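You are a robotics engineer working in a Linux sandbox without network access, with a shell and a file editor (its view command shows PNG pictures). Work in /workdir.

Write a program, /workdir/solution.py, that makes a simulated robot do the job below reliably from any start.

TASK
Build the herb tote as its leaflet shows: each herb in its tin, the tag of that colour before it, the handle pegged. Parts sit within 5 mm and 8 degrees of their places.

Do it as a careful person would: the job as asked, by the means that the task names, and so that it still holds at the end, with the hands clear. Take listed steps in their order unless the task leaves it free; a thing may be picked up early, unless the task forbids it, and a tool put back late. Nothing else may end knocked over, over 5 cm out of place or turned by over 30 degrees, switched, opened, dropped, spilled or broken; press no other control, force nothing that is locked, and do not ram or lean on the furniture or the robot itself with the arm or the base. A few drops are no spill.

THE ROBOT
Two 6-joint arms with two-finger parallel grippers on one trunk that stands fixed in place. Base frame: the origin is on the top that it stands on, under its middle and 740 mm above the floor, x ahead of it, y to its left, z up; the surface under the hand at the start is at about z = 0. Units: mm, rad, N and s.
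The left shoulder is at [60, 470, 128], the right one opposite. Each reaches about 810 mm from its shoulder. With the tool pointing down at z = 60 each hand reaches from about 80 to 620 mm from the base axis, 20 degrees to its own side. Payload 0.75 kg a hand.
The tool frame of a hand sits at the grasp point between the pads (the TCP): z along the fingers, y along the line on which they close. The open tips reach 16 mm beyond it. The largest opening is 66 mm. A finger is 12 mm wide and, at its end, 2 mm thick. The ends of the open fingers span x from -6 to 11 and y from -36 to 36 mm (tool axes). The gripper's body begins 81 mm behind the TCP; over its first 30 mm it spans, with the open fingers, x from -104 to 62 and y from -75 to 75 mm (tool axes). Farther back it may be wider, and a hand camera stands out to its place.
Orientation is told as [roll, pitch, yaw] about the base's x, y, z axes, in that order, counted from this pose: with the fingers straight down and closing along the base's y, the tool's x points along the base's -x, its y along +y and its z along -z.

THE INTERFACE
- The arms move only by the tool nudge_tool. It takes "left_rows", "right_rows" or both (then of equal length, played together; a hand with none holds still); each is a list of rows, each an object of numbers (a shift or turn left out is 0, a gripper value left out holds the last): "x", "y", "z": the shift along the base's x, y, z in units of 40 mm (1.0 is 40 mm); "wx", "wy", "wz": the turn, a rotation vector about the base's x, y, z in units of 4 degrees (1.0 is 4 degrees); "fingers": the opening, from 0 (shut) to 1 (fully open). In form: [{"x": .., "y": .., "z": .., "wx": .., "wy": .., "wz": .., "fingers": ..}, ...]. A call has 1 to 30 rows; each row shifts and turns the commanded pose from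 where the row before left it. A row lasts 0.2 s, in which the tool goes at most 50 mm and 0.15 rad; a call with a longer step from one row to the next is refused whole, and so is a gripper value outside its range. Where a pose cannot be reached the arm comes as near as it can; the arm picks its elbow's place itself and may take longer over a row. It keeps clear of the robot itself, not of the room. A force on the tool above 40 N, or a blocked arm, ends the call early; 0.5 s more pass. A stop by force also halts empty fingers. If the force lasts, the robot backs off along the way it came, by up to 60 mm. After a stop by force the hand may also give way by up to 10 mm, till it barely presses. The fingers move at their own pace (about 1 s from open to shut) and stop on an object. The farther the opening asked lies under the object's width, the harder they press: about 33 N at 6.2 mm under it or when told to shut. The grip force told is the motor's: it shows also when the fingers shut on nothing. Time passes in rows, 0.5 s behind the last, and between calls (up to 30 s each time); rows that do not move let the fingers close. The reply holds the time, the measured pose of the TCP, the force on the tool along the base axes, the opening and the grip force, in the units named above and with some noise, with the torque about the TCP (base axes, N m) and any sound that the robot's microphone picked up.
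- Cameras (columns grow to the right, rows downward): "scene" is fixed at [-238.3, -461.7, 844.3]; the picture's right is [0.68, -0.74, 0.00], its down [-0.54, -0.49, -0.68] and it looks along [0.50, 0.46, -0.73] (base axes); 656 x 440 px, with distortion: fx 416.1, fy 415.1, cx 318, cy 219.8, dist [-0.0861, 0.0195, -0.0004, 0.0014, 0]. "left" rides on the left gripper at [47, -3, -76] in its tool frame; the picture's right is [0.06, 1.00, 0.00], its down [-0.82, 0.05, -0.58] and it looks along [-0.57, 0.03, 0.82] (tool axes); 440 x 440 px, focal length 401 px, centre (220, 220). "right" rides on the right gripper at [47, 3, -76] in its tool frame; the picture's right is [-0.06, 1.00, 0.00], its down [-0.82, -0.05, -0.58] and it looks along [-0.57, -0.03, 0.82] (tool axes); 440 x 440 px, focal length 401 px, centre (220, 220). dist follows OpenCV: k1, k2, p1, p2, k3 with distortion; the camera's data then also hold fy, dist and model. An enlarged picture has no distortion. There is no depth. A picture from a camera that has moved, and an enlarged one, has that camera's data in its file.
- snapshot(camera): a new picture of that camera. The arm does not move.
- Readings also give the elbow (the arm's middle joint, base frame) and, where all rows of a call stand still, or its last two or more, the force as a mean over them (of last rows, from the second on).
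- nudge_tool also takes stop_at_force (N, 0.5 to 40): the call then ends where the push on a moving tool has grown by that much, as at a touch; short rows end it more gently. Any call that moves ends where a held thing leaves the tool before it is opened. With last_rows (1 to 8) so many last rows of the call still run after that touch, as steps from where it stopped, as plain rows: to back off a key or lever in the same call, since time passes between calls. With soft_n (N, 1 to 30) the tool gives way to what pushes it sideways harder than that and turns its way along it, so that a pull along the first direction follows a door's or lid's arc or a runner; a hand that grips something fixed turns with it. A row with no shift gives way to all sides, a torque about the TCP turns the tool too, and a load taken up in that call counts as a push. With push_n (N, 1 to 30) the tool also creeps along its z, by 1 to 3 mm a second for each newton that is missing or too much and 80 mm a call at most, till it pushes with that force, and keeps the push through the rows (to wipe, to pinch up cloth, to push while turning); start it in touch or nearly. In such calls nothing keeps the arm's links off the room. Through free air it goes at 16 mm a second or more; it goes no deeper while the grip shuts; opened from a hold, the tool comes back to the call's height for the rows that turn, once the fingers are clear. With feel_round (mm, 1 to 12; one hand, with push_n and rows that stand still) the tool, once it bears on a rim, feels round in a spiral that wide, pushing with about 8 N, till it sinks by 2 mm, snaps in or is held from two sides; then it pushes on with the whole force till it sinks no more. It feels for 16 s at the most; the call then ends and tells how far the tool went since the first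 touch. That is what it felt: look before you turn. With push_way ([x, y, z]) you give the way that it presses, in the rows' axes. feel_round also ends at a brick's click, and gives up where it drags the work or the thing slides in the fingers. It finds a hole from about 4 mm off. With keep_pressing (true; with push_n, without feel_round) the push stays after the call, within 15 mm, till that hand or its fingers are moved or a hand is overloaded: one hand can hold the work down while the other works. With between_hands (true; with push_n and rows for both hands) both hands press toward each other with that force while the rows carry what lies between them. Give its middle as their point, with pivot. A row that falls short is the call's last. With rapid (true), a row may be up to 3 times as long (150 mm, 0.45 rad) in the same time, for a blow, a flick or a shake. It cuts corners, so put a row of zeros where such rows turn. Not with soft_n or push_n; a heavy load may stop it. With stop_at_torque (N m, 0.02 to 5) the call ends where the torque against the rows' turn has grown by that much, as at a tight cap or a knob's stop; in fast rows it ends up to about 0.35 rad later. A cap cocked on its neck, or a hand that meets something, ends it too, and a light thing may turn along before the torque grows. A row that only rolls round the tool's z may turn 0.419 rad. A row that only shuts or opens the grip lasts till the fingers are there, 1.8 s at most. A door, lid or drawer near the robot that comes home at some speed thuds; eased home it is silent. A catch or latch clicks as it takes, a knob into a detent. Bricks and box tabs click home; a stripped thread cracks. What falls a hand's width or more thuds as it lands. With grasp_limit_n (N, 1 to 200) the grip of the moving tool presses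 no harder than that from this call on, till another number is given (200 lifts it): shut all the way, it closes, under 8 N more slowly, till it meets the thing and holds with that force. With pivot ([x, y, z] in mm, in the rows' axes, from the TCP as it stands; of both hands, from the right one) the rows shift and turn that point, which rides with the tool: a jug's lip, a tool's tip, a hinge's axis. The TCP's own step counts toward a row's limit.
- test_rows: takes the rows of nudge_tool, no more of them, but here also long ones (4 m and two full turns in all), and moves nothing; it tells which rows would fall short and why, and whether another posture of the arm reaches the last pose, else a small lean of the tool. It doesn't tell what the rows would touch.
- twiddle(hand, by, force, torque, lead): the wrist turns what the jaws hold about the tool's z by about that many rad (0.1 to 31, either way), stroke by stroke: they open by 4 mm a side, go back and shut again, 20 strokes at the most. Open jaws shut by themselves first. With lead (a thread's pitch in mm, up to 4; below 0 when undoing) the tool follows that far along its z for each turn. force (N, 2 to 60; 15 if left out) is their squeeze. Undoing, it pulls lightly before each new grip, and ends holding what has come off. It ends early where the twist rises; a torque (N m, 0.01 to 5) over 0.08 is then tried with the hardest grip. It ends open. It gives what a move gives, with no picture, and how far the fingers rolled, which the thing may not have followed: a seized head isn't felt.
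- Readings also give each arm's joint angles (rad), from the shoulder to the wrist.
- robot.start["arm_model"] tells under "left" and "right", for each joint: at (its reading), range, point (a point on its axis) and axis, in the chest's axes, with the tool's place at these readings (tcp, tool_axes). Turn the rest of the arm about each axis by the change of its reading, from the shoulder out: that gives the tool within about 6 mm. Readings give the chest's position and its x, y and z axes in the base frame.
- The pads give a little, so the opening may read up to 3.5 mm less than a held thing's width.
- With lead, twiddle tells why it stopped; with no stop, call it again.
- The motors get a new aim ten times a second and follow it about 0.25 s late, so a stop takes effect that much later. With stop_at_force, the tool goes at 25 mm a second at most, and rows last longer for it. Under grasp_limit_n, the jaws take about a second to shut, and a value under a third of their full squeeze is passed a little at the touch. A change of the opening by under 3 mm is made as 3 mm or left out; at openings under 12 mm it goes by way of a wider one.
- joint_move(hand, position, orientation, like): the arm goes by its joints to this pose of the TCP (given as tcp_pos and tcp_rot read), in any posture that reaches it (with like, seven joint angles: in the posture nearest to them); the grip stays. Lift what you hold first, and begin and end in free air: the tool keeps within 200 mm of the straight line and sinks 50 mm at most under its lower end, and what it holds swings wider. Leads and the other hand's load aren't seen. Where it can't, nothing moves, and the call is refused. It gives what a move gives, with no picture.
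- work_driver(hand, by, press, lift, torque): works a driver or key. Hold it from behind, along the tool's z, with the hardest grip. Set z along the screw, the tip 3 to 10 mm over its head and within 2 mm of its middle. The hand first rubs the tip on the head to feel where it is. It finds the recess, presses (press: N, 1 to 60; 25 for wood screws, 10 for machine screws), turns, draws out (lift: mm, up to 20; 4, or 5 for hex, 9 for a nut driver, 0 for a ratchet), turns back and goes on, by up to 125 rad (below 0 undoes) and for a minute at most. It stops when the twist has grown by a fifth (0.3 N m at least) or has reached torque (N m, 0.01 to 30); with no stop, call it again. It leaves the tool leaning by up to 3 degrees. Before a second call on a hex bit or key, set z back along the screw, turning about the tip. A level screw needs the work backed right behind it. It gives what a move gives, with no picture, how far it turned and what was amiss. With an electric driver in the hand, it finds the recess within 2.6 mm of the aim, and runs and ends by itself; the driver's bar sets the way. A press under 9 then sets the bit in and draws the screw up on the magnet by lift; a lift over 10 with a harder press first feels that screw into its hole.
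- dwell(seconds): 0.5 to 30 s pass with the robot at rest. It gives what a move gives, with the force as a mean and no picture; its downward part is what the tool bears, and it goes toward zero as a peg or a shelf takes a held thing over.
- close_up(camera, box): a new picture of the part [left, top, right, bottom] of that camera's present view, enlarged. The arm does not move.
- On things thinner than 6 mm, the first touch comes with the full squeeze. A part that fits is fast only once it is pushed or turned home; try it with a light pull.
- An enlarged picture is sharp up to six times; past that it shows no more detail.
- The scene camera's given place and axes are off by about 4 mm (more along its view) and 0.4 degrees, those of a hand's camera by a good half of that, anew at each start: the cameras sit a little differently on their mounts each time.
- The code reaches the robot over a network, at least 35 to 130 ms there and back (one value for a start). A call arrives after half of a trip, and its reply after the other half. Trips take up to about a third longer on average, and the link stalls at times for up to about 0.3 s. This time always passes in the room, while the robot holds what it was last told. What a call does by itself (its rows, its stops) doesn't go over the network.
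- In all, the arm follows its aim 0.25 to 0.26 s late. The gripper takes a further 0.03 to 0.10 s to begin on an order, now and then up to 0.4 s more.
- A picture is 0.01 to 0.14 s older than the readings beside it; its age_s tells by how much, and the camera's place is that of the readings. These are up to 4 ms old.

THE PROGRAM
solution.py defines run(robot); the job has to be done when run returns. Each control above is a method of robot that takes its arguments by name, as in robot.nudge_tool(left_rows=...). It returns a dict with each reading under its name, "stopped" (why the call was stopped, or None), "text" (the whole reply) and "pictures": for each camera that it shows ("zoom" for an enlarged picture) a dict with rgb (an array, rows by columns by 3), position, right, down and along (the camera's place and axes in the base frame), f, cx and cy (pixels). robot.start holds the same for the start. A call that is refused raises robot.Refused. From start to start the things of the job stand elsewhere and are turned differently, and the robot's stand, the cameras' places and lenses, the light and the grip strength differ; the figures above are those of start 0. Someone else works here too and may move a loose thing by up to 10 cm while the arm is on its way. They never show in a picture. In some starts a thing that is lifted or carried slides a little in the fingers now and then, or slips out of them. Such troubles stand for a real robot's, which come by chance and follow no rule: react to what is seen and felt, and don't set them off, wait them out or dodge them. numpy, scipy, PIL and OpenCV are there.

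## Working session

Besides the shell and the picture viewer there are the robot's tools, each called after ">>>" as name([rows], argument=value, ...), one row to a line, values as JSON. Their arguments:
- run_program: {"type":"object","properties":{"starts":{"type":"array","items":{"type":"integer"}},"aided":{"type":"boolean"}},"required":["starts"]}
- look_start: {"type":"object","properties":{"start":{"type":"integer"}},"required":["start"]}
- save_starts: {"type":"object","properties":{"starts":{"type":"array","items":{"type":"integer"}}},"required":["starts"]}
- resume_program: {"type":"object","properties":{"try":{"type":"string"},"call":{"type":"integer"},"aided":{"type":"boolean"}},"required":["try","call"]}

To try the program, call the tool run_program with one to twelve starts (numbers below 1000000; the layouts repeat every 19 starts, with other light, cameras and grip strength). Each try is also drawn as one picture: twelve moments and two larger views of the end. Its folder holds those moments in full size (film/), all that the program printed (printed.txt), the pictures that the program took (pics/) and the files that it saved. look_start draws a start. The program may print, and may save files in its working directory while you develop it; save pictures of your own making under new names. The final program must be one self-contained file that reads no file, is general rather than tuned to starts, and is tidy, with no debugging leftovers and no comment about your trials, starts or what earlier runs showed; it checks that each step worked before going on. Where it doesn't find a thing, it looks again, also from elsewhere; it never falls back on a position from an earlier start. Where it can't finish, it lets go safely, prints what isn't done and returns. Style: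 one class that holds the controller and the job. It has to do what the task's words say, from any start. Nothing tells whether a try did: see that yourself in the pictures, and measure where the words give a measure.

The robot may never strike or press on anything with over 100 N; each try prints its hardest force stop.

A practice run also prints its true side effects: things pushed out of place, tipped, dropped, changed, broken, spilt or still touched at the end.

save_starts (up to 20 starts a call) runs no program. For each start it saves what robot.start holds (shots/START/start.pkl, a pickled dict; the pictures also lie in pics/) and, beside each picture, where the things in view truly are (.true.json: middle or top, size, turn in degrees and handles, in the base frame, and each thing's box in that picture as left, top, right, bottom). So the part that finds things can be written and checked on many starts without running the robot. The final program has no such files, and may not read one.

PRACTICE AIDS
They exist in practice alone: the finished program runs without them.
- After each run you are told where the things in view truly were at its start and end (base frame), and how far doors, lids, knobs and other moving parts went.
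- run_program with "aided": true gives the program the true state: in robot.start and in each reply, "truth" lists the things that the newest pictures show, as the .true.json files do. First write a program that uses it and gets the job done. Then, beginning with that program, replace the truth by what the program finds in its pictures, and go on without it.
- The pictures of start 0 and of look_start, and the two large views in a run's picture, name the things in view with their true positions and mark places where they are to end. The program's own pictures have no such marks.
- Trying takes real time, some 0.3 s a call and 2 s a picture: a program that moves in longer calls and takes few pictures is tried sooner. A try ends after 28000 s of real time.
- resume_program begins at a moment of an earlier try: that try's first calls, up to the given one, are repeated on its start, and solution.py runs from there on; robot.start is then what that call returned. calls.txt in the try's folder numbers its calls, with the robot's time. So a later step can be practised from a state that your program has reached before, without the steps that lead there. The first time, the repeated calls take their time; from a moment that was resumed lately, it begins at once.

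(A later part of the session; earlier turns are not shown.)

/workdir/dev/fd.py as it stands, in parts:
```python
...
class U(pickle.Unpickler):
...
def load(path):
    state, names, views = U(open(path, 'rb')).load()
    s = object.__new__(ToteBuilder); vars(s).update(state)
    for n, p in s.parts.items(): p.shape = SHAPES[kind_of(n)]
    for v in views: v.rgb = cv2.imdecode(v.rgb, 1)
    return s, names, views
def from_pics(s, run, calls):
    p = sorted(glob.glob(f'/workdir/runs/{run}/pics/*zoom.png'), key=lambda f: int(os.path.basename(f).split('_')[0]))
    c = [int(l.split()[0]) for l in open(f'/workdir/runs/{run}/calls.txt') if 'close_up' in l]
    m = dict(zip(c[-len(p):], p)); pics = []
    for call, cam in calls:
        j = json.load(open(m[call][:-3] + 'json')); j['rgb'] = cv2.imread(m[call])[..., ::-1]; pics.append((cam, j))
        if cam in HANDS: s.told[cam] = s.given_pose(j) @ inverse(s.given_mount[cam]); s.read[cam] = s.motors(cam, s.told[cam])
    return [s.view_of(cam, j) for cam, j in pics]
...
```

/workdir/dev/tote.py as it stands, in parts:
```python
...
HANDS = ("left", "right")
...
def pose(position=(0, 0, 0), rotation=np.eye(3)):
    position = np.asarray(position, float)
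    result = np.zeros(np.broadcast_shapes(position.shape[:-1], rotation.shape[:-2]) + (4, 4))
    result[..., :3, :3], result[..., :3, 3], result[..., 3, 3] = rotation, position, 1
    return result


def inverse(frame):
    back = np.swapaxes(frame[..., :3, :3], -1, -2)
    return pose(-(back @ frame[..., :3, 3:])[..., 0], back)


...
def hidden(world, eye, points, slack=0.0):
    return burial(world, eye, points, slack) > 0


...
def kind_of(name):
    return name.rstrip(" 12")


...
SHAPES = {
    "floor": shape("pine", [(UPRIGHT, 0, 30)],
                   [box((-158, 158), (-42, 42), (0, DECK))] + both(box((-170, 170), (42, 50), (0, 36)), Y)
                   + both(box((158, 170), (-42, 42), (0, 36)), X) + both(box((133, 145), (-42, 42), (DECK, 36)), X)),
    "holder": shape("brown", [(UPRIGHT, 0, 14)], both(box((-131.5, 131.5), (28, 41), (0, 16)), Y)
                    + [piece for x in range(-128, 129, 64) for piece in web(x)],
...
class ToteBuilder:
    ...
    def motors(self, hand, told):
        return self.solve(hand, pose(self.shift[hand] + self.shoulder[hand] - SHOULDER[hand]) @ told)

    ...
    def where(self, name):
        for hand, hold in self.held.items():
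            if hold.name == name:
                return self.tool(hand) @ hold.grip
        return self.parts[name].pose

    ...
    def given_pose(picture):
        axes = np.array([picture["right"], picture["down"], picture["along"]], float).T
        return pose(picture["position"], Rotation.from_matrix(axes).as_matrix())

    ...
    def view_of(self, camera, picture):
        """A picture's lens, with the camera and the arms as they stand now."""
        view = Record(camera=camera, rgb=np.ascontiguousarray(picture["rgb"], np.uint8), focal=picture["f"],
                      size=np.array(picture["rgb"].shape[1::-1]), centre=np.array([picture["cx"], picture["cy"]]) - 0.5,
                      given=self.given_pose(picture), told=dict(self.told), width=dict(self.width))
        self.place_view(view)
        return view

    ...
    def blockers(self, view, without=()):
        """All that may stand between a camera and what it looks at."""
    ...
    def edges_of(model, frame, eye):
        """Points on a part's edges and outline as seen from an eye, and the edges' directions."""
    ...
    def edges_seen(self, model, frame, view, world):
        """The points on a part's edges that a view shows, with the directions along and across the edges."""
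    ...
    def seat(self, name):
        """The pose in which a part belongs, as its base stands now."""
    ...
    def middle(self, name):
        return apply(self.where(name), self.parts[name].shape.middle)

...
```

```bash
cd /workdir; awk '$1>=800 && $1<=990' runs/032_start61/log.txt | cut -c1-260 | grep -v "settle" | head -90
```

```text
 800   93    fit#67 srl [basil s0.62 n82 d[-0.6 -0.9  0.4  0.3 -0.6  0. ]] [blue tin s0.71 n100 d[-0.1 -0.3 -0.3  0.2 -0.5 -0. ]] [floor s0.82 n114 d[-0.2  0.5  0.2  0.   0.   0. ]]
 800   93   line_up basil = 1.21
 800   93   > insert basil right  0.40
 807   93     fit#68 slrl [basil s0.69 n111 d[ 1.3  1.2  0.4  0.5 -0.9 -0. ]] [blue tin s0.73 n135 d[-0.7 -0.4  0.1 -0.   0.4 -0. ]] [floor s0.78 n129 d[-0.  -0.  -0.5 -0.   0.   0.2]]
 807   93    line_up basil = 4.63
 809   93    peck [-0.8  0.2 -8.2] F [ 0.2 -2.6  0.1]
 809   93    advance short -3.1 err [-0.   0.4 -3.1 -0.4  0.4 -0. ] F [ 0.2 -2.6  0.1] w 43.2
 812   94    fit#69 slr [basil s0.77 n41 d[ 0.6  0.8 -0.1 -1.4  0.8  0. ]] [blue tin s0.80 n98 d[-1.2  0.1  0.6 -0.2  0.5 -0. ]] [floor s0.79 n102 d[-0.  -0.3  0.1  0.  -0.  -0.2]]
 817   94    advance short -0.0 err [ 1.   0.9 -0.   0.1 -0.1 -0.2] F [0.8 0.8 3.2] w 43.2
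 820   94    fit#70 slr [basil s0.65 n15 d[-1.1 -0.5  0.   0.8 -1.  -0. ]] [blue tin s0.79 n79 d[-0.1  0.1  0.1 -0.  -0.1  0. ]] [floor s0.79 n81 d[ 0.  -0.1  0.2  0.   0.   0.1]]
 820   94   < insert True
 820   94   > let_go right
 823   94  > is_home basil
 829   94   fit#71 slrl [blue tin s0.75 n151 d[ 0.5 -0.4 -0.7 -0.2 -0.6  0. ]] [floor s0.73 n191 d[-0.5  0.1 -0.2 -0.  -0.1 -0.2]]
 829   94   misfit basil = 0.78 0.01
 829   94   shares basil 0.77 0.77 0.59
 829   94  < is_home True
 829   94  CHECKPOINT basil 829
 829   94  > locate sage
 839   95   fit#72 srrr [sage s0.83 n170 d[-0.2 -1.   0.4 -0.1 -0.2  0. ]]
 839   95  misfit sage = 256.86 0.01
 839   96  plan sage give 0 (2.1, ['right w44 k0.0 at[-0. -0. 66.] z[-0.1 -0.5 -0.9]'])
 839   96  > pick sage right 
 844   96   fit#73 r [sage s0.84 n14 d[ 0.6  0.6  0.  -0.  -0.  -0. ]]
 847   96   fit#74 r [sage s0.89 n16 d[ 0.2 -0.   0.  -0.1  0.1 -0. ]]
 850   96   fit#75 r [sage s0.89 n20 d[ 0.1 -0.2  0.  -0.1  0.1 -0. ]]
 853   96   advance short -0.5 err [-0.3 -0.2 -0.5 -0.2  0.   0.1] F [ 0.2 -0.4  2.4] w 66.0
 854   96   fingers right 0.0 -> 42.5 12.0
 855   96  > put sage right
 861   97    fit#76 srl [sage s0.48 n100 d[ 0.4  2.2 -1.5  5.8 -1.  -0. ]] [pink tin s0.76 n100 d[-0.3 -0.2  0.1  0.5 -0.2 -0. ]] [floor s0.67 n150 d[-0.2 -0.7 -0.   0.  -0.1  0.2]]
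 861   97    fit#77 srl [sage s0.64 n99 d[-0.   0.2 -0.   0.6 -0.4 -0.1]] [pink tin s0.76 n100 d[-0.1 -0.1 -0.1  0.1 -0.  -0. ]] [floor s0.67 n150 d[-0.1 -0.2 -0.1  0.  -0.   0. ]]
 861   97   line_up sage = 23.85
 861   97  TROUBLE sage it sat badly in the fingers
 861   98  plan sage give 0 (10.7, ['right w44 k0 at[-2.  1. 68.] z[-0.2  0.1 -1. ]', 'left w43 k0 at[ 0.  0. 58.] z[0. 0. 1.]', 'right w44 k0 at[ 1. -0. 66.] z[ 0.7 -0.2 -0.7]'])
 861   98  > hand_over sage left  [335.   67.6 349.9]
 870   98   fit#78 srll [sage s0.55 n148 d[-0.3  1.4 -1.5  0.2 -0.   0. ]]
 870   99   fit#79 srll [sage s0.78 n128 d[ 0.   0.2 -0.3 -0.1  0.1  0.1]]
 874   99   fit#80 l [sage s0.77 n52 d[-0.9 -0.1 -0.4 -0.7  0.1 -0.3]]
 879   99   fit#81 l [sage s0.79 n52 d[-0.2  0.3  0.  -0.3  0.  -0.1]]
 883   99   fit#82 l [sage s0.80 n52 d[ 0.2  0.1  0.3 -0.5 -0.1 -0.5]]
 890   99   advance short -0.1 err [ 0.3 -0.3 -0.1  0.2  0.1  0.1] F [ 1.  -0.8 -3.5] w 66.0
 891   99   fingers left 0.0 -> 42.8 11.8
 891   99   > let_go right
 894   99  > hand_over sage right  [287.1 -58.7 340.5]
 906  100   fit#83 slrr [sage s0.71 n145 d[-0.3  0.2  2.3 -0.1  0.9  0.3]]
 911  100   fit#84 r [sage s0.58 n33 d[-0.9 -0.5  0.3 -0.  -1.  -0.4]]
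 913  100   fit#85 r [sage s0.51 n34 d[-0.  -0.   0.3  0.1  1.2  0.5]]
 916  100   fit#86 r [sage s0.47 n34 d[-0.1  0.6 -0.3  0.1 -3.3 -1.7]]
 923  100   advance short 0.1 err [-0.8 -0.7 -0.6 -0.1 -0.2  0.1] F [ 0.7 -0.6  2.5] w 66.0
 924  100   fingers right 0.0 -> 43.5 10.7
 924  100   > let_go left
 927  100    !! nudge_tool stopped in row 17 (left hand): the force on the tool passed its limit at 40 N (the readings are from after the stop); the commanded pose is now the measured one stopped in row 17 (left hand): the force on the tool passed its limit at
 927  100  > put sage right
 937  101    fit#87 srl [sage s0.32 n75 d[ 0.6 -0.7  1.3 -1.   0.6 -0. ]] [pink tin s0.57 n81 d[ 0.6  0.9 -0.4 -1.4  0.1  0. ]] [floor s0.47 n123 d[ 0.2  0.2 -0.2  0.  -0.  -0.2]]
 937  101  TROUBLE sage it was lost from sight
 937  106  plan sage give 0 (10.3, ['right w44 k0 at[ 2.  1. 66.] z[-0.2  0.7 -0.7]', 'left w43 k0 at[ 1.  0. 58.] z[0.5 0.  0.9]', 'right w44 k0 at[ 0.  0. 66.] z[ 0. -0. -1.]'])
 937  106  > set_down sage 
 937  106   > hand_over sage left  [277.7 -49.9 382.2]
 948  106    fit#88 srll [sage s0.28 n171 d[-0.1  0.9  0.3 -0.  -0.2 -0.2]]
 948  107    fit#89 srll [sage s0.72 n144 d[ 0.2  0.2 -0.2  1.5  0.9 -0.1]]
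 953  107    fit#90 l [sage s0.75 n41 d[-0.5  0.4  1.9  0.4  0.7  0.8]]
 955  107    fit#91 l [sage s0.77 n42 d[ 0.4  0.4  0.2 -0.3 -0.1  0.1]]
 957  107    fit#92 l [sage s0.83 n15 d[-0.   1.  -0.2 -0.1 -0.7 -1.1]]
 961  107    advance short 0.1 err [-0.   0.2  0.1  0.1 -0.1  0.1] F [-1.8  7.  -1.9] w 65.8
 962  107    fingers left 0.0 -> 42.8 11.2
 962  107    > let_go right
 965  107   > hand_over sage right  [201.6 -51.  276.9]
 979  107    fit#93 slrrr [sage s0.72 n128 d[ 0.1 -1.   1.2  0.5 -0.6 -0.3]]
 982  107    fit#94 r [sage s0.54 n29 d[-0.1  0.1  0.1  0.5 -0.7 -0.4]]
 986  107    fit#95 r [sage s0.57 n32 d[-0.1 -0.2 -0.1 -0.4  1.   0.5]]
 989  108    fit#96 r [sage s0.73 n32 d[-0.6 -0.2  0.   0.5 -1.1 -0.6]]
```

```bash
cd /workdir; ls runs/032_start61 | head -50; sed -n 922,930p runs/032_start61/calls.txt | cut -c1-400; cat src/18_grasps.py; grep -n "STANDOFF\s*[,=]\|RETREAT\s*[,=]" src/*.py | head
```

```text
calls.txt
ck_basil.pkl
ck_blue_tag.pkl
ck_blue_tin.pkl
ck_board_1.pkl
ck_board_2.pkl
ck_chives.pkl
ck_handle.pkl
ck_holder.pkl
ck_parsley.pkl
ck_peg_1.pkl
ck_peg_2.pkl
ck_pink_tag.pkl
ck_pink_tin.pkl
ck_sage.pkl
ck_slat_1.pkl
ck_slat_2.pkl
ck_stock.pkl
ck_white_tag.pkl
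ck_white_tin.pkl
ck_yellow_tag.pkl
ck_yellow_tin.pkl
dbg
dumps
film
film.png
log.txt
pics
printed.txt
solution.py
922 1766.5 s nudge_tool
923 1767.7 s nudge_tool
924 1770.3 s nudge_tool
925 1771.3 s nudge_tool
926 1772.8 s nudge_tool
927 1776.7 s nudge_tool
928 1783.5 s nudge_tool
929 1790.0 s nudge_tool
930 1791.2 s nudge_tool


# -------------------------------------------------------------------- the ways to hold a part

def pinch(points, axis, width, bite, cost=0.0, round_one=False):
    """Tool poses, in a part's frame, that close along an axis on these points, the tips `bite` beyond them."""
    side = np.cross(axis, Z if axis[2] == 0 else X)
    turns = about(axis, np.radians(np.arange(0, 360, 15 if round_one else 10))) @ np.c_[side, axis, np.cross(side, axis)]
    turns = about(Z, np.radians(np.arange(0, 360, 15)))[:, None] @ turns if round_one else [turns, turns * [-1, -1, 1]]
    tools = np.vstack([pose(point, np.reshape(turns, (-1, 3, 3))) @ pose((-2.5, 0, bite - TIP)) for point in points])
    return Record(tool=tools, width=np.full(len(tools), float(width)), cost=np.full(len(tools), cost))


def skewed(frame, skew):
    """A part's pose, rolled about its length and raised enough for the lower finger to stay off the table."""
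    return pose(16 * abs(skew) * Z) @ frame @ pose(rotation=about(X, skew))


def hand_balls(opening, load=None):
    """The gripper, and the dots of what it carries, as balls in the tool's frame."""
    fingers = FINGER_DOTS + opening / 2 * Y
    dots = np.vstack([fingers, fingers * [1, -1, 1]] + ([] if load is None else [load]))
    return np.vstack([np.c_[dots, np.zeros(len(dots))], HAND_BALLS + [0, 0, 0, 2]])


def hand_solids(tool, opening):
    fingers = [tool @ pose(side * min(opening, FULL_OPENING) / 2 * Y, np.diag([1, side, 1])) for side in (1, -1)]
    return ([(None, tool, solid) for link, solid in ARM_SOLIDS if link == 5]
            + [(None, finger, solid) for finger in fingers for solid in FINGER])


def hand_gaps(world, tools, openings, enough=12.0):
    """The least distance of the gripper from a world, for each tool pose with its opening."""
    result = np.zeros(len(tools))
    for opening in np.unique(openings):
        balls, chosen = hand_balls(min(opening, FULL_OPENING)), openings == opening
        result[chosen] = gaps(world, apply(tools[chosen], balls[:, :3]), balls[:, 3], enough)
    return result


@functools.cache
def grasps_of(kind):
    """All grasps of a part that the gripper can take without touching it elsewhere.

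    On their way the fingers have to clear a span, over a depth: more than the width where leaves are in between.
    """
    grasps = joined(PINCHES[kind.split()[-1]])
    grasps.span = np.maximum(grasps.width, 50.0 * (kind in HERBS))
    grasps.depth = np.full(len(grasps.width), 50.0 * (kind in HERBS))
    for back, wider, least in ((0, 1, -1), (0, 10, 1.5), (3, 10, 1.5), (8, 10, 1.5), (20, 10, 1.5), (STANDOFF, 66, 4)):
        gap = hand_gaps(SHAPES[kind].bulk, grasps.tool @ pose(-back * Z), grasps.span + wider, 5)
        grasps = chosen_rows(grasps, gap > least)
    return grasps


STANDOFF, RETREAT, LIFT, HOVER = 55.0, 45.0, 40.0, 14.0
PLAYS, RELEASE = (16.0, 8.0), 6.0  # how much wider than a part the fingers open to take it, and to let it go
LEAVES_GIVE, GRAZE = 4.0, 3.0  # how far a potted herb yields to a hand that brushes it, and anything to a bold one
SKEW = 0.2  # the handle rolls into line with fingers that come at it so much askew
HANDOVER, SETBACK, STOPOVER, LONG_LEVER = 4.0, 5.0, 10.0, 15.0  # costs, against those of postures and narrow gaps
PINCHES = {
    "holder": [pinch([8 * Z], X, 8.8, 5), pinch([(x, 0, 8) for x in (-64, 64)], X, 8.8, 5, 3)],
    "board": [pinch([211 * Z], X, 12, 7, 0.5), pinch([165 * Z], X, 12, 12), pinch([120 * Z], X, 12, 8, 0.5),
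              pinch([202 * Z], Y, 42, 9, 1), pinch([202 * Z], Y, 42, 3.5, 4), pinch([160 * Z], Y, 48.2, 3.5, 4),
              pinch([120 * Z], Y, 57.4, 3.5, 4), pinch([12 * Z, (0, -46, 38), (0, 46, 38)], X, 12, 7, 4)],
    "tin": [pinch([68 * Z, 50 * Z], Y, 52, 9, round_one=True), pinch([25 * Z], Y, 52, 9, 1, True)],
    "slat": [pinch([(x, 0, 30)], Y, 8, bite, abs(x) / 20 + (11 - bite) / 2.2) for x in (-64, -8, 0, 8, 64) for bite in (4, 7, 11)]
            + [pinch([(x, 0, 17)], Z, 34, 2, 4 + abs(x) / 50) for x in (-165, -120, -70, 0, 70, 120, 165)]
            + [pinch([(x, 0, 4) for x in (-120, 0, 120)] + box((-166, -120, 120, 166), (0,), (27,)).tolist(), Y, 8, 7, 7)],
    "handle": [pinch([(x, 0, 0)], axis, width, 6 - (abs(x) > 100), abs(x) / 30)
               for x in (-176, -125, -70, -35, 0, 35, 70, 125, 176) for axis, width in ((Y, 18), (Z, 14))],
    "peg": [pinch([33 * Z], Y, 14, 6, round_one=True), pinch([34.5 * Z], Y, 14, 4, 1, True), pinch([26 * Z], Y, 14, 5, 1, True),
            pinch([12 * Z], Y, 6.9, 5, 2, True), pinch([30 * Z], Y, 14, 2.5, 6, True)],
    "tag": [pinch([(0, -1.5, z) for z in (-12, 0, 12)], X, 44, 6), pinch([(0, -1.5, 13.5), (0, -1.5, -14)], Y, 3, 4.5, 1),
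            pinch([(x, -1.5, z) for x in (-17, 17) for z in (-8, 11)], Y, 3, 4, 2),
            pinch([(x, -1.5, 0) for x in (-13, 0, 13)], Z, 38, 6, 0.5), pinch([(0, 11, -2)], X, 24, 5, 1)]}
PINCHES.update(dict.fromkeys(HERBS, [pinch([67 * Z], Y, 43.5, 7, round_one=True), pinch([56 * Z], Y, 43, 8, 0.5, True),
                                     pinch([28 * Z], Y, 41, 8, 1, True)]))
GRIP = {"tin": 20, **dict.fromkeys(HERBS, 13)}  # the squeeze in N for what is soft
src/18_grasps.py:50:    for back, wider, least in ((0, 1, -1), (0, 10, 1.5), (3, 10, 1.5), (8, 10, 1.5), (20, 10, 1.5), (STANDOFF, 66, 4)):
src/18_grasps.py:56:STANDOFF, RETREAT, LIFT, HOVER = 55.0, 45.0, 40.0, 14.0
```

```bash
cd /workdir; awk '$1>=992 && $1<=1195' runs/032_start70/log.txt | cut -c1-300 | grep -v "settle" | head -60; cat dev/fd.py | head -40
```

```text
 992  100  > put slat 2 left
 998  101    fit#108 sr [slat 2 s0.77 n305 d[ 0.5 -0.4 -0.4  0.1  0.3  0.3]] [board 1 s0.69 n127 d[-0.8  0.3  0.1 -0.2 -0.1 -0.1]] [board 2 s0.71 n319 d[-0.5  0.1  0.  -0.1 -0.2 -0. ]] [floor s0.68 n410 d[-0.8  0.5 -0.4 -0.   0.   0.1]]
 998  102   line_up slat 2 = 1.27
 998  102   > insert slat 2 left  0.40
1008  103     fit#109 srrrr [slat 2 s0.73 n719 d[ 0.1 -0.5  2.5 -0.4  0.1 -0. ]] [board 1 s0.66 n211 d[-0.1  0.6 -0.5 -0.4 -0.1 -0. ]] [board 2 s0.70 n738 d[ 0.2  0.4 -0.5 -0.  -0.1  0.1]] [floor s0.70 n1062 d[ 0.2  0.1 -0.6 -0.   0.1  0. ]]
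1008  104    line_up slat 2 = 1.33
1019  104    peck [ 0.1  1.5 -6.8] [-0.1  1.5 -9.3] F [-0.2  3.6  0.8]
1019  104    advance short -2.5 err [-0.1 -0.3 -2.5  0.5 -0.3 -0. ] F [-0.2  3.6  0.8] w 7.0
1021  104    fit#110 sr [slat 2 s0.79 n163 d[ 0.4  1.3 -0.9  0.6 -0.2  0. ]] [board 1 s0.00 n0 d[0. 0. 0. 0. 0. 0.]] [board 2 s0.76 n155 d[1.1 0.2 0.2 0.  0.3 0.1]] [floor s0.72 n228 d[ 0.8  0.   0.3 -0.   0.  -0. ]]
1032  104    peck [ 0.4  0.1 -2.1] [ 0.3  0.2 -7.1] F [-1.3  3.   0.7]
1033  104    advance short -0.1 err [ 0.8 -0.6 -0.1 -0.1  0.1 -0.2] F [ 1.6 -7.4 -0.4] w 7.0
1035  104    fit#111 sr [slat 2 s0.76 n164 d[-0.6 -0.1 -1.8  1.5 -0.2 -0.4]] [board 1 s0.00 n0 d[0. 0. 0. 0. 0. 0.]] [board 2 s0.75 n154 d[ 0.4  0.4  0.1 -0.1  0.1 -0. ]] [floor s0.71 n229 d[ 0.5  0.2  0.2 -0.   0.   0. ]]
1046  105    peck [-0.2  1.2 -6. ] [ 1.   1.2 -8.6] F [-0.1  3.   1.1]
1046  105    advance short -1.8 err [ 0.1 -0.3 -1.8  0.5  0.3  0.1] F [-0.1  3.   1.1] w 7.0
1048  105    fit#112 sr [slat 2 s0.78 n166 d[ 0.6  0.9 -0.3  0.1 -0.1  0.2]] [board 1 s0.00 n0 d[0. 0. 0. 0. 0. 0.]] [board 2 s0.74 n154 d[ 0.2  1.2 -0.1 -0.6  0.  -0.1]] [floor s0.72 n235 d[ 0.1  0.2  0.2 -0.   0.  -0. ]]
1053  105    peck [ 0.2  0.1 -5.1] [ 0.8  0.1 -8.7] F [-0.1  2.1  1.8]
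1053  105    advance short -1.2 err [-0.1 -0.4 -1.2  0.7 -0.1  0.1] F [-0.1  2.1  1.8] w 7.0
1055  106    fit#113 sr [slat 2 s0.76 n167 d[ 0.9 -1.7  1.1 -0.8  0.2  1. ]] [board 1 s0.00 n0 d[0. 0. 0. 0. 0. 0.]] [board 2 s0.73 n153 d[-0.  -1.5 -0.1  0.8  0.  -0. ]] [floor s0.72 n225 d[-0.1  0.3  0.  -0.   0.  -0. ]]
1056  106    advance short -0.6 err [-0.1 -0.3 -0.6 -0.2  0.   0.7] F [ 0.7 -1.3  2.9] w 7.0
1058  106    fit#114 sr [slat 2 s0.76 n166 d[ 0.6  0.5  0.6 -0.5  0.1  0.3]] [board 1 s0.00 n0 d[0. 0. 0. 0. 0. 0.]] [board 2 s0.74 n151 d[ 0.1  0.5 -0.1 -0.2  0.   0. ]] [floor s0.74 n220 d[ 0.1  0.  -0.  -0.   0.  -0. ]]
1058  106   < insert True
1058  106   > let_go left
1060  107    fingers left 14.0 -> 13.6 0.0
1061  107  > is_home slat 2
1073  108   fit#115 slrrrr [slat 2 s0.45 n536 d[-0.7 -0.4 -1.2 -0.1  0.   0.2]] [board 1 s0.76 n59 d[ 0.1 -0.8 -0.4  0.4  0.  -0. ]] [board 2 s0.73 n372 d[-1.7 -0.8 -0.1  0.2 -0.3 -0.1]] [floor s0.68 n765 d[-0.5 -0.7  0.5  0.1  0.  -0. ]]
1073  109   misfit slat 2 = 1.37 0.01
1073  109  < is_home True
1073  109  CHECKPOINT slat 2 1073
1073  109  > locate blue tag
1087  110   find blue tag True [342.6 517.7  12.7] up [-0.  -0.8 -0.7]
1087  110  misfit blue tag = 474.45 2.36
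1087  110  plan blue tag give 0 (7.2, ['left w44 k0.0 at[  0.  -2. -12.] z[0.  0.9 0.3]', 'right w3 k0 at[ 1. -2. 15.] z[-0.3  0.  -0.9]'])
1087  110  > pick blue tag left 
1088  110   fingers left 60.0 -> 59.8 0.0
1091  111   fit#116 l [blue tag s0.69 n96 d[ 0.4  0.2 -0.6 -0.2  0.3  0.1]]
1093  111   fit#117 l [blue tag s0.72 n97 d[ 0.  -0.  -0.4 -0.1  0.1  0.2]]
1096  111   advance short 0.2 err [-0.4  0.6  0.2 -0.   0.2 -0.1] F [4.8 0.9 0. ] w 59.8
1097  111   fingers left 0.0 -> 42.7 33.2
1098  111  > hand_over blue tag right  [387.6  -1.6 432. ]
1105  111   fit#118 slr [blue tag s0.72 n345 d[ 1.   0.7 -2.6 -0.5  0.2 -0.2]]
1106  111   fingers right 19.0 -> 18.5 0.1
1111  111   fit#119 r [blue tag s0.68 n109 d[ 1.3  0.2 -0.3 -1.5 -0.2  0.1]]
1113  111   fit#120 r [blue tag s0.65 n110 d[ 0.1 -1.  -0.9 -1.9 -0.3  1.3]]
1118  111   advance short -0.4 err [-1.   0.6  0.1 -0.  -0.  -0. ] F [-4.6 -4.3 -1. ] w 18.5
1120  111   fingers right 0.0 -> 3.1 33.2
1120  111   > let_go left
1122  111    fingers left 60.0 -> 59.8 0.1
1123  111  > put blue tag right
1136  112    fit#121 srll [blue tag s0.63 n322 d[-0.1  0.6 -1.4 -1.9  0.9 -1. ]] [slat 2 s0.46 n184 d[ 2.5 -0.6  1.2 -0.2 -0.2  0.2]] [floor s0.67 n169 d[-0.8 -0.8 -1.  -0.   0.  -0.1]]
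1136  112    fit#122 srll [blue tag s0.64 n320 d[-0.3 -0.2 -0.3 -0.   0.   0.1]] [slat 2 s0.63 n179 d[ 0.3 -0.   1.   0.  -0.   0. ]] [floor s0.63 n164 d[ 0.3 -0.4 -0.7 -0.   0.  -0.1]]
1136  112   line_up blue tag = 5.09
1136  112   > insert blue tag right  0.40
1149  113     fit#123 slrlll [blue tag s0.61 n486 d[-0.3 -0.  -1.1 -0.1 -0.3  0.3]] [slat 2 s0.54 n224 d[-0.2 -0.4  0.8 -0.2 -0.1  0.2]] [floor s0.68 n243 d[ 0.7 -0.2 -2.1 -0.  -0.   0.1]]
1149  114     fit#124 slrlll [blue tag s0.61 n484 d[-0.   0.   0.   0.1  0.   0.1]] [slat 2 s0.54 n233 d[-0.2  0.  -0.1  0.  -0.   0.1]] [floor s0.68 n247 d[ 0.1 -0.  -0.2 -0.  -0.  -0. ]]
1149  114    line_up blue tag = 2.35
1154  114    peck [ 0.9 -2.2 -8.7] F [-0.4 -4.2  0.1]
1154  114    advance short -3.8 err [ 0.3  0.4 -3.8 -0.8  0.  -0.2] F [-0.4 -4.2  0.1] w 2.8
1157  114    fit#125 slr [blue tag s0.71 n183 d[-0.1 -0.6 -0.2 -1.6  0.2  0. ]] [slat 2 s0.66 n95 d[ 0.2 -0.4  0.3 -0.1  0.1 -0.5]] [floor s0.64 n115 d[ 0.5  0.2  0.4  0.  -0.   0.2]]
1160  114    peck [ 0.2  0.3 -2.3] F [0.2 0.7 1.1]
1171  114    peck [-0.8  1.5 -6.1] F [-0.2 -3.8  0.4]
"""Offline replays of dumped measurements."""
import sys, pickle, glob, os, json, copy
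sys.path.insert(0, '/workdir/dev')
import tote; from tote import *
sys.modules['solution'] = tote
np.set_printoptions(precision=1, suppress=True, linewidth=200)
class U(pickle.Unpickler):
    def find_class(s, m, n):
        try: return super().find_class(m, n)
        except Exception: return getattr(tote, n)
def load(path):
    state, names, views = U(open(path, 'rb')).load()
    s = object.__new__(ToteBuilder); vars(s).update(state)
    for n, p in s.parts.items(): p.shape = SHAPES[kind_of(n)]
    for v in views: v.rgb = cv2.imdecode(v.rgb, 1)
    return s, names, views
def from_pics(s, run, calls):
    p = sorted(glob.glob(f'/workdir/runs/{run}/pics/*zoom.png'), key=lambda f: int(os.path.basename(f).split('_')[0]))
    c = [int(l.split()[0]) for l in open(f'/workdir/runs/{run}/calls.txt') if 'close_up' in l]
    m = dict(zip(c[-len(p):], p)); pics = []
    for call, cam in calls:
        j = json.load(open(m[call][:-3] + 'json')); j['rgb'] = cv2.imread(m[call])[..., ::-1]; pics.append((cam, j))
        if cam in HANDS: s.told[cam] = s.given_pose(j) @ inverse(s.given_mount[cam]); s.read[cam] = s.motors(cam, s.told[cam])
    return [s.view_of(cam, j) for cam, j in pics]
def overlay(s, r, path='/workdir/view/a.png'):
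    ims = []
    for k, v in enumerate(r.views):
        sc = 440 / v.rgb.shape[0]; im = cv2.resize(v.rgb[..., ::-1], None, fx=sc, fy=sc); m = r.marks.view == k
        for p, a in zip((s.project(v, r.marks.points[m]) + .5) * sc, r.agreement[m]): cv2.circle(im, (int(p[0]), int(p[1])), 1, (0, 255, 0) if a > .3 else (0, 0, 255), -1)
        ims.append(im)
    im = np.hstack(ims)
    if path: cv2.imwrite(path, im)
    return im
def ends(s, frame=None):
    e = apply(inverse(s.seat('handle')) @ (s.where('handle') if frame is None else frame), PEG_HOLES); return e[np.argsort(e[:, 0])]
```

```bash
cd /workdir/dev; cat > c1.py <<'E'
from fd import *
import sys
run=sys.argv[1]
for ck in sys.argv[2].split(','):
    s=object.__new__(ToteBuilder); vars(s).update(U(open(f'/workdir/runs/{run}/ck_{ck}.pkl','rb')).load())
    for n,p in s.parts.items(): p.shape=SHAPES[kind_of(n)]
    print(ck, 'floor', s.where('floor')[:3,3])
    F=inverse(s.where('floor'))
    for n in sys.argv[3].split(','):
        n=n.replace('_',' ')
        if n in s.built: print('   ',n, 'origin',(F@s.where(n))[:3,3],'seat',(F@s.seat(n))[:3,3],'middle',s.middle(n))
E
python3 c1.py 032_start70 slat_2,blue_tag,pink_tag,white_tag,peg_2 board_1,board_2,slat_2,blue_tag,pink_tag; cd ..; grep -n "FINAL" runs/032_start70/log.txt;  awk '$1>=2340 && $1<=2450' runs/032_start70/log.txt | cut -c1-300 | grep -v "settle" | head -30
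```

```text
slat_2 floor [189.9  -5.3  -0.1]
    board 1 origin [-151.8    0.2   13.8] seat [-151.5   -0.    14. ] middle [192.4 146.2 124.4]
    board 2 origin [151.5  -0.9  13.5] seat [151.5   0.   14. ] middle [ 185.6 -157.4  122.8]
    slat 2 origin [ -0.4 -42.6  54.1] seat [ -0.6 -43.2  55.3] middle [146.8  -4.5  70.7]
blue_tag floor [190.8  -6.7  -4.4]
    board 1 origin [-151.8    0.2   13.8] seat [-151.5    0.    14. ] middle [193.4 145.  119.9]
    board 2 origin [151.5  -0.9  13.5] seat [151.5   0.   14. ] middle [ 186.3 -158.6  118.7]
    slat 2 origin [  0.3 -41.4  71. ] seat [ -0.5 -43.3  55.3] middle [148.1  -5.6  83.3]
    blue tag origin [-99.2 -48.4  98.7] seat [-97.2 -47.9  98. ] middle [148.5  93.2  94.5]
pink_tag floor [190.2  -5.6   0.1]
    board 1 origin [-151.8    0.2   13.8] seat [-151.5    0.    14. ] middle [194.4 145.4 125.1]
    board 2 origin [151.5  -0.9  13.5] seat [151.5  -0.   14. ] middle [ 188.5 -158.2  122.3]
    slat 2 origin [  2.1 -42.   55.3] seat [ -0.8 -43.   55.3] middle [148.6  -7.6  72.8]
    blue tag origin [-99.2 -48.4  98.7] seat [-94.  -47.9  87.3] middle [149.2  93.6 100.2]
    pink tag origin [-30.6 -47.8  88.2] seat [-30.  -47.8  87.4] middle [148.7  24.9  89.1]
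white_tag floor [189.4  -6.    0.1]
    board 1 origin [-151.8    0.2   13.8] seat [-151.5    0.    14. ] middle [193.7 144.9 125.2]
    board 2 origin [151.5  -0.9  13.5] seat [151.5   0.   14. ] middle [ 187.9 -158.7  122.3]
    slat 2 origin [  0.8 -42.6  55.5] seat [ -0.8 -43.   55.3] middle [147.3  -6.8  73.1]
    blue tag origin [-99.2 -48.4  98.7] seat [-95.3 -48.4  87.2] middle [148.6  93.1 100.4]
    pink tag origin [-30.6 -47.8  88.2] seat [-31.3 -48.4  87.5] middle [148.   24.4  89.2]
peg_2 floor [190.4  -4.5   3.3]
    board 1 origin [-150.1    1.    13.6] seat [-151.5   -0.    14. ] middle [191.8 145.2 127.4]
    board 2 origin [152.6   1.7  13.9] seat [151.5   0.   14. ] middle [ 188.4 -157.4  126.7]
    slat 2 origin [  0.8 -42.6  55.5] seat [  1.2 -42.5  54.5] middle [147.6  -5.   75.9]
    blue tag origin [-99.2 -48.4  98.7] seat [-95.3 -48.4  87.2] middle [148.5  95.  102.6]
    pink tag origin [-30.6 -47.8  88.2] seat [-31.3 -48.4  87.5] middle [148.1  26.3  91.8]
1124:2352  211  FINAL
2343  208   fit#248 slrr [peg 2 s0.83 n108 d[-0.2 -1.   0.1  0.5 -0.2  0. ]] [handle s0.76 n298 d[ 0.1 -1.3 -0.  -0.1 -0.  -0. ]] [floor s0.58 n300 d[ 0.3  0.9 -0.4  0.  -0.1  0. ]]
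2343  208   misfit peg 2 = 0.52 0.01
2343  208  < is_home True
2343  209  CHECKPOINT peg 2 2343
2343  209  > is_home handle
2352  210   fit#249 slrrr [handle s0.69 n645 d[-0.2 -0.3  0.1 -0.  -0.1 -0.1]] [board 1 s0.74 n243 d[ 0.7 -0.2 -0.5  0.1  0.5 -0. ]] [board 2 s0.72 n495 d[-0.8 -0.2 -1.4  0.2  0.1 -0.1]] [floor s0.63 n1199 d[-0.3 -0.4 -1.  -0.1  0.  -0.2]]
2352  211   misfit handle = 0.55 0.02
2352  211  < is_home True
2352  211  FINAL
2352  211  > is_home blue tag
2362  212   fit#250 srlll [blue tag s0.42 n345 d[ 1.1 -2.   0.   4.  -0.  -1. ]] [slat 2 s0.79 n186 d[ 0.3  0.  -0.6  0.1  0.  -0.1]] [floor s0.57 n485 d[ 0.2 -0.8 -1.4  0.  -0.   0.1]]
2362  213   fit#251 srlll [blue tag s0.45 n363 d[ 0.2 -0.4  0.2  0.7  0.   0.4]] [slat 2 s0.79 n188 d[ 0.1  0.  -0.2  0.   0.  -0. ]] [floor s0.57 n497 d[ 0.2 -0.6 -0.3  0.   0.   0. ]]
2362  213   misfit blue tag = 18.09 0.06
2362  213  < is_home False
2362  213  > is_home pink tag
2383  215   fit#252 slrlllrrr [pink tag s0.74 n837 d[-0.3  1.8 -0.3  0.6 -1.2  0.5]] [slat 2 s0.79 n390 d[ 0.5 -0.  -1.2  0.1  0.2  0.1]] [floor s0.63 n1219 d[ 0.   1.7 -0.5  0.1 -0.1  0. ]]
2383  215   misfit pink tag = 0.91 0.05
2383  215  < is_home True
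2383  215  > is_home yellow tag
2403  217   fit#253 srrrlll [yellow tag s0.75 n722 d[ 1.1 -0.9  0.5 -0.2  4.  -0.1]] [slat 2 s0.80 n361 d[-0.6  0.   1.   0.  -0.2  0. ]] [floor s0.63 n1668 d[-0.3  0.2  0.5  0.1 -0.   0.1]]
2403  217   misfit yellow tag = 2.21 0.02
2403  217  < is_home True
2403  217  > is_home white tag
2412  218   fit#254 srrr [white tag s0.75 n364 d[ 0.3  0.4  0.4  0.1 -0.4 -0.2]] [slat 2 s0.76 n280 d[ 0.2  0.5 -0.3  0.1  0.   0. ]] [floor s0.66 n873 d[ 0.3  0.1 -0.5 -0.1 -0.  -0.1]]
2412  218   misfit white tag = 2.05 0.02
2412  218  < is_home True
2412  218  > is_home peg 1
2418  218   fit#255 sll [peg 1 s0.82 n106 d[ 3.1 -0.3 -0.3  0.   0.   0. ]] [handle s0.63 n265 d[-0.5 -1.9  0.2  0.1 -0.  -0.1]] [floor s0.65 n75 d[-1.7 -2.4 -0.9 -0.  -0.1 -0.1]]
2418  219   misfit peg 1 = 0.61 0.02
2418  219  < is_home True
```

```bash
cd /workdir; cat dev/dm.py; python3 dev/dm.py 032_start70 a 114 115 129
```

```text
import sys, cv2, numpy as np
# dm.py RUN out N N N ... : stack dbg pictures
run, out, *ns = sys.argv[1:]
ims = [cv2.imread(f'/workdir/runs/{run}/dbg/{int(n):03d}.jpg') for n in ns]
w = max(i.shape[1] for i in ims)
ims = [np.pad(i, ((0, 0), (0, w - i.shape[1]), (0, 0))) for i in ims]
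im = np.vstack(ims); s = min(1, 2000 / w)
cv2.imwrite(f'/workdir/view/{out}.png', cv2.resize(im, None, fx=s, fy=s, interpolation=cv2.INTER_AREA))
```

View /workdir/view/a.png

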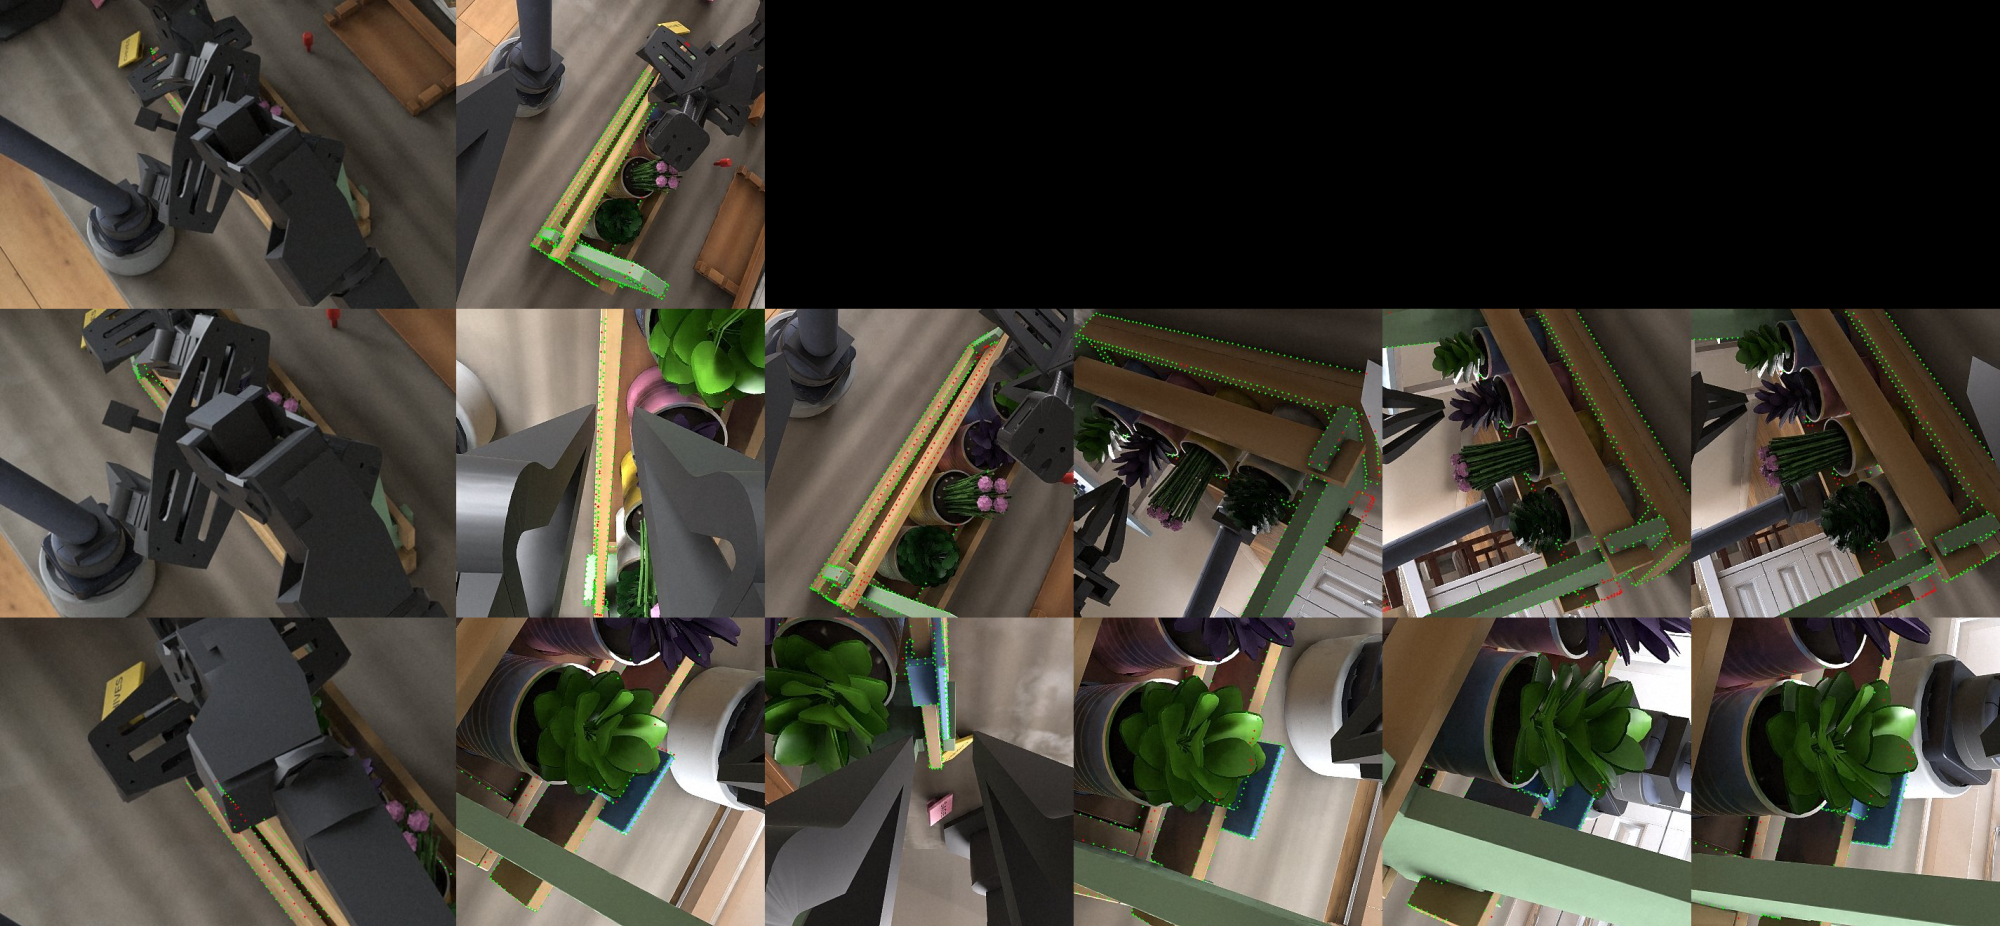

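```bash
cd /workdir/dev; sed -n 1059,1075p ../runs/032_start70/calls.txt; cat ov.py; cat > c2.py <<'E'
from fd import *
from ov import ov
run='032_start70'
s=object.__new__(ToteBuilder); vars(s).update(U(open(f'/workdir/runs/{run}/ck_slat_2.pkl','rb')).load())
for n,p in s.parts.items(): p.shape=SHAPES[kind_of(n)]
c=[int(l.split()[0]) for l in open(f'/workdir/runs/{run}/calls.txt') if 'close_up' in l]
c=[x for x in c if 1061<=x<=1074]; print(c)
views=from_pics(s,run,list(zip(c,['scene','left','right','right','right','right'])))
for v in views:
    w=s.blockers(v,['slat 2'])
    pts,_=s.edges_of(SHAPES['slat'],s.where('slat 2'),v.pose[:3,3])
    print(v.camera, v.pose[:3,3], len(s.edges_seen(SHAPES['slat'],s.where('slat 2'),v,w)[0]))
    for k,o in enumerate(w.owners):
        one=Record(**{kk:(vv[k:k+1] if hasattr(vv,'__len__') and len(vv)==len(w.owners) else vv) for kk,vv in vars(w).items()})
        h=hidden(one,v.pose[:3,3],pts,0.3).mean()
        if h>0.3: print('    ',k,o,h)
E
OMP_NUM_THREADS=1 python3 c2.py
```

```text
1059 1986.6 s nudge_tool
1060 1988.0 s nudge_tool
1061 1990.2 s nudge_tool
1062 1990.3 s close_up
1063 1990.4 s close_up
1064 1990.5 s close_up
1065 1997.3 s nudge_tool
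1066 2000.5 s nudge_tool
1067 2000.6 s close_up
1068 2007.2 s nudge_tool
1069 2013.8 s nudge_tool
1070 2015.2 s nudge_tool
1071 2015.3 s close_up
1072 2018.9 s nudge_tool
1073 2019.0 s close_up
1074 2020.9 s close_up
1075 2027.5 s nudge_tool
"""ov(s, name, pose, views): overlays of a model in all views that show it -> view/a.png"""
from g1 import *
def ov(s, name, P, views, out='a', px=330, cols=6, worlds=True):
    m = SHAPES[kind_of(name)]; mid = apply(P, m.middle); ims = []
    for v in views:
        c = s.project(v, mid); d = apply(inverse(v.pose), mid)[2]
        if d < 0 or (c < -40).any() or (c > v.size + 40).any(): continue
        r = 0.65 * m.size.max() * v.focal / d + 8; k = px / 2 / r
        im = cv2.warpAffine(v.rgb[..., ::-1], np.array([[k, 0, px / 2 - k * c[0]], [0, k, px / 2 - k * c[1]]]), (px, px), flags=cv2.INTER_CUBIC); im = (255 * (im / 255) ** 0.75).astype(np.uint8)
        pts = s.edges_seen(m, P, v, s.blockers(v, [name]))[0]
        for p in (s.project(v, pts) - c) * k + px / 2: cv2.circle(im, (int(p[0]), int(p[1])), 1, (0, 0, 255), -1)
        cv2.putText(im, v.camera, (3, 12), 0, 0.4, (0, 255, 255), 1); ims.append(im)
    ims += [0 * ims[0]] * (-len(ims) % cols)
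    cv2.imwrite(f'/workdir/view/{out}.png', np.vstack([np.hstack(ims[k:k + cols]) for k in range(0, len(ims), cols)]))
[1062, 1063, 1064, 1067, 1071, 1073, 1074]
scene [-158.19 -679.32 1318.25] 170
left [144.25 107.37 230.32] 143
right [ 476.03 -191.66  249.84] 33
right [ 476.03 -191.66  249.84] 40
right [ 476.03 -191.66  249.84] 32
right [ 476.03 -191.66  249.84] 71
```

```bash
cd /workdir/dev; python3 - <<'E'
t=open('fd.py').read()
t=t.replace("""        if cam in HANDS: s.told[cam] = s.given_pose(j) @ inverse(s.given_mount[cam]); s.read[cam] = s.motors(cam, s.told[cam])
    return [s.view_of(cam, j) for cam, j in pics]""","""        if cam in HANDS: s.told[cam] = s.given_pose(j) @ inverse(s.given_mount[cam]); s.read[cam] = s.motors(cam, s.told[cam])
        pics[-1] = s.view_of(cam, j)
    return pics""")
open('fd.py','w').write(t)
E
ls ../runs/032_start70/pics | wc -l; grep -c close_up ../runs/032_start70/calls.txt;  ls ../runs/032_start70/pics | head -5; sed -i 's/1061<=x<=1074/1061<=x<=1073/' c2.py; cat >> c2.py <<'E'
ov(s,'slat 2',s.where('slat 2'),views,px=600,cols=3)
E
OMP_NUM_THREADS=1 python3 c2.py
```

```text
1700
847
000_left.json
000_left.png
000_right.json
000_right.png
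000_scene.json
[1062, 1063, 1064, 1067, 1071, 1073]
scene [-158.19 -679.32 1318.25] 173
left [144.25 107.37 230.32] 143
right [  -2.99 -193.2   536.87] 182
right [ 514.31 -277.67  219.3 ] 55
right [ 583.92 -252.93  253.22] 65
right [ 476.03 -191.66  249.84] 71
```

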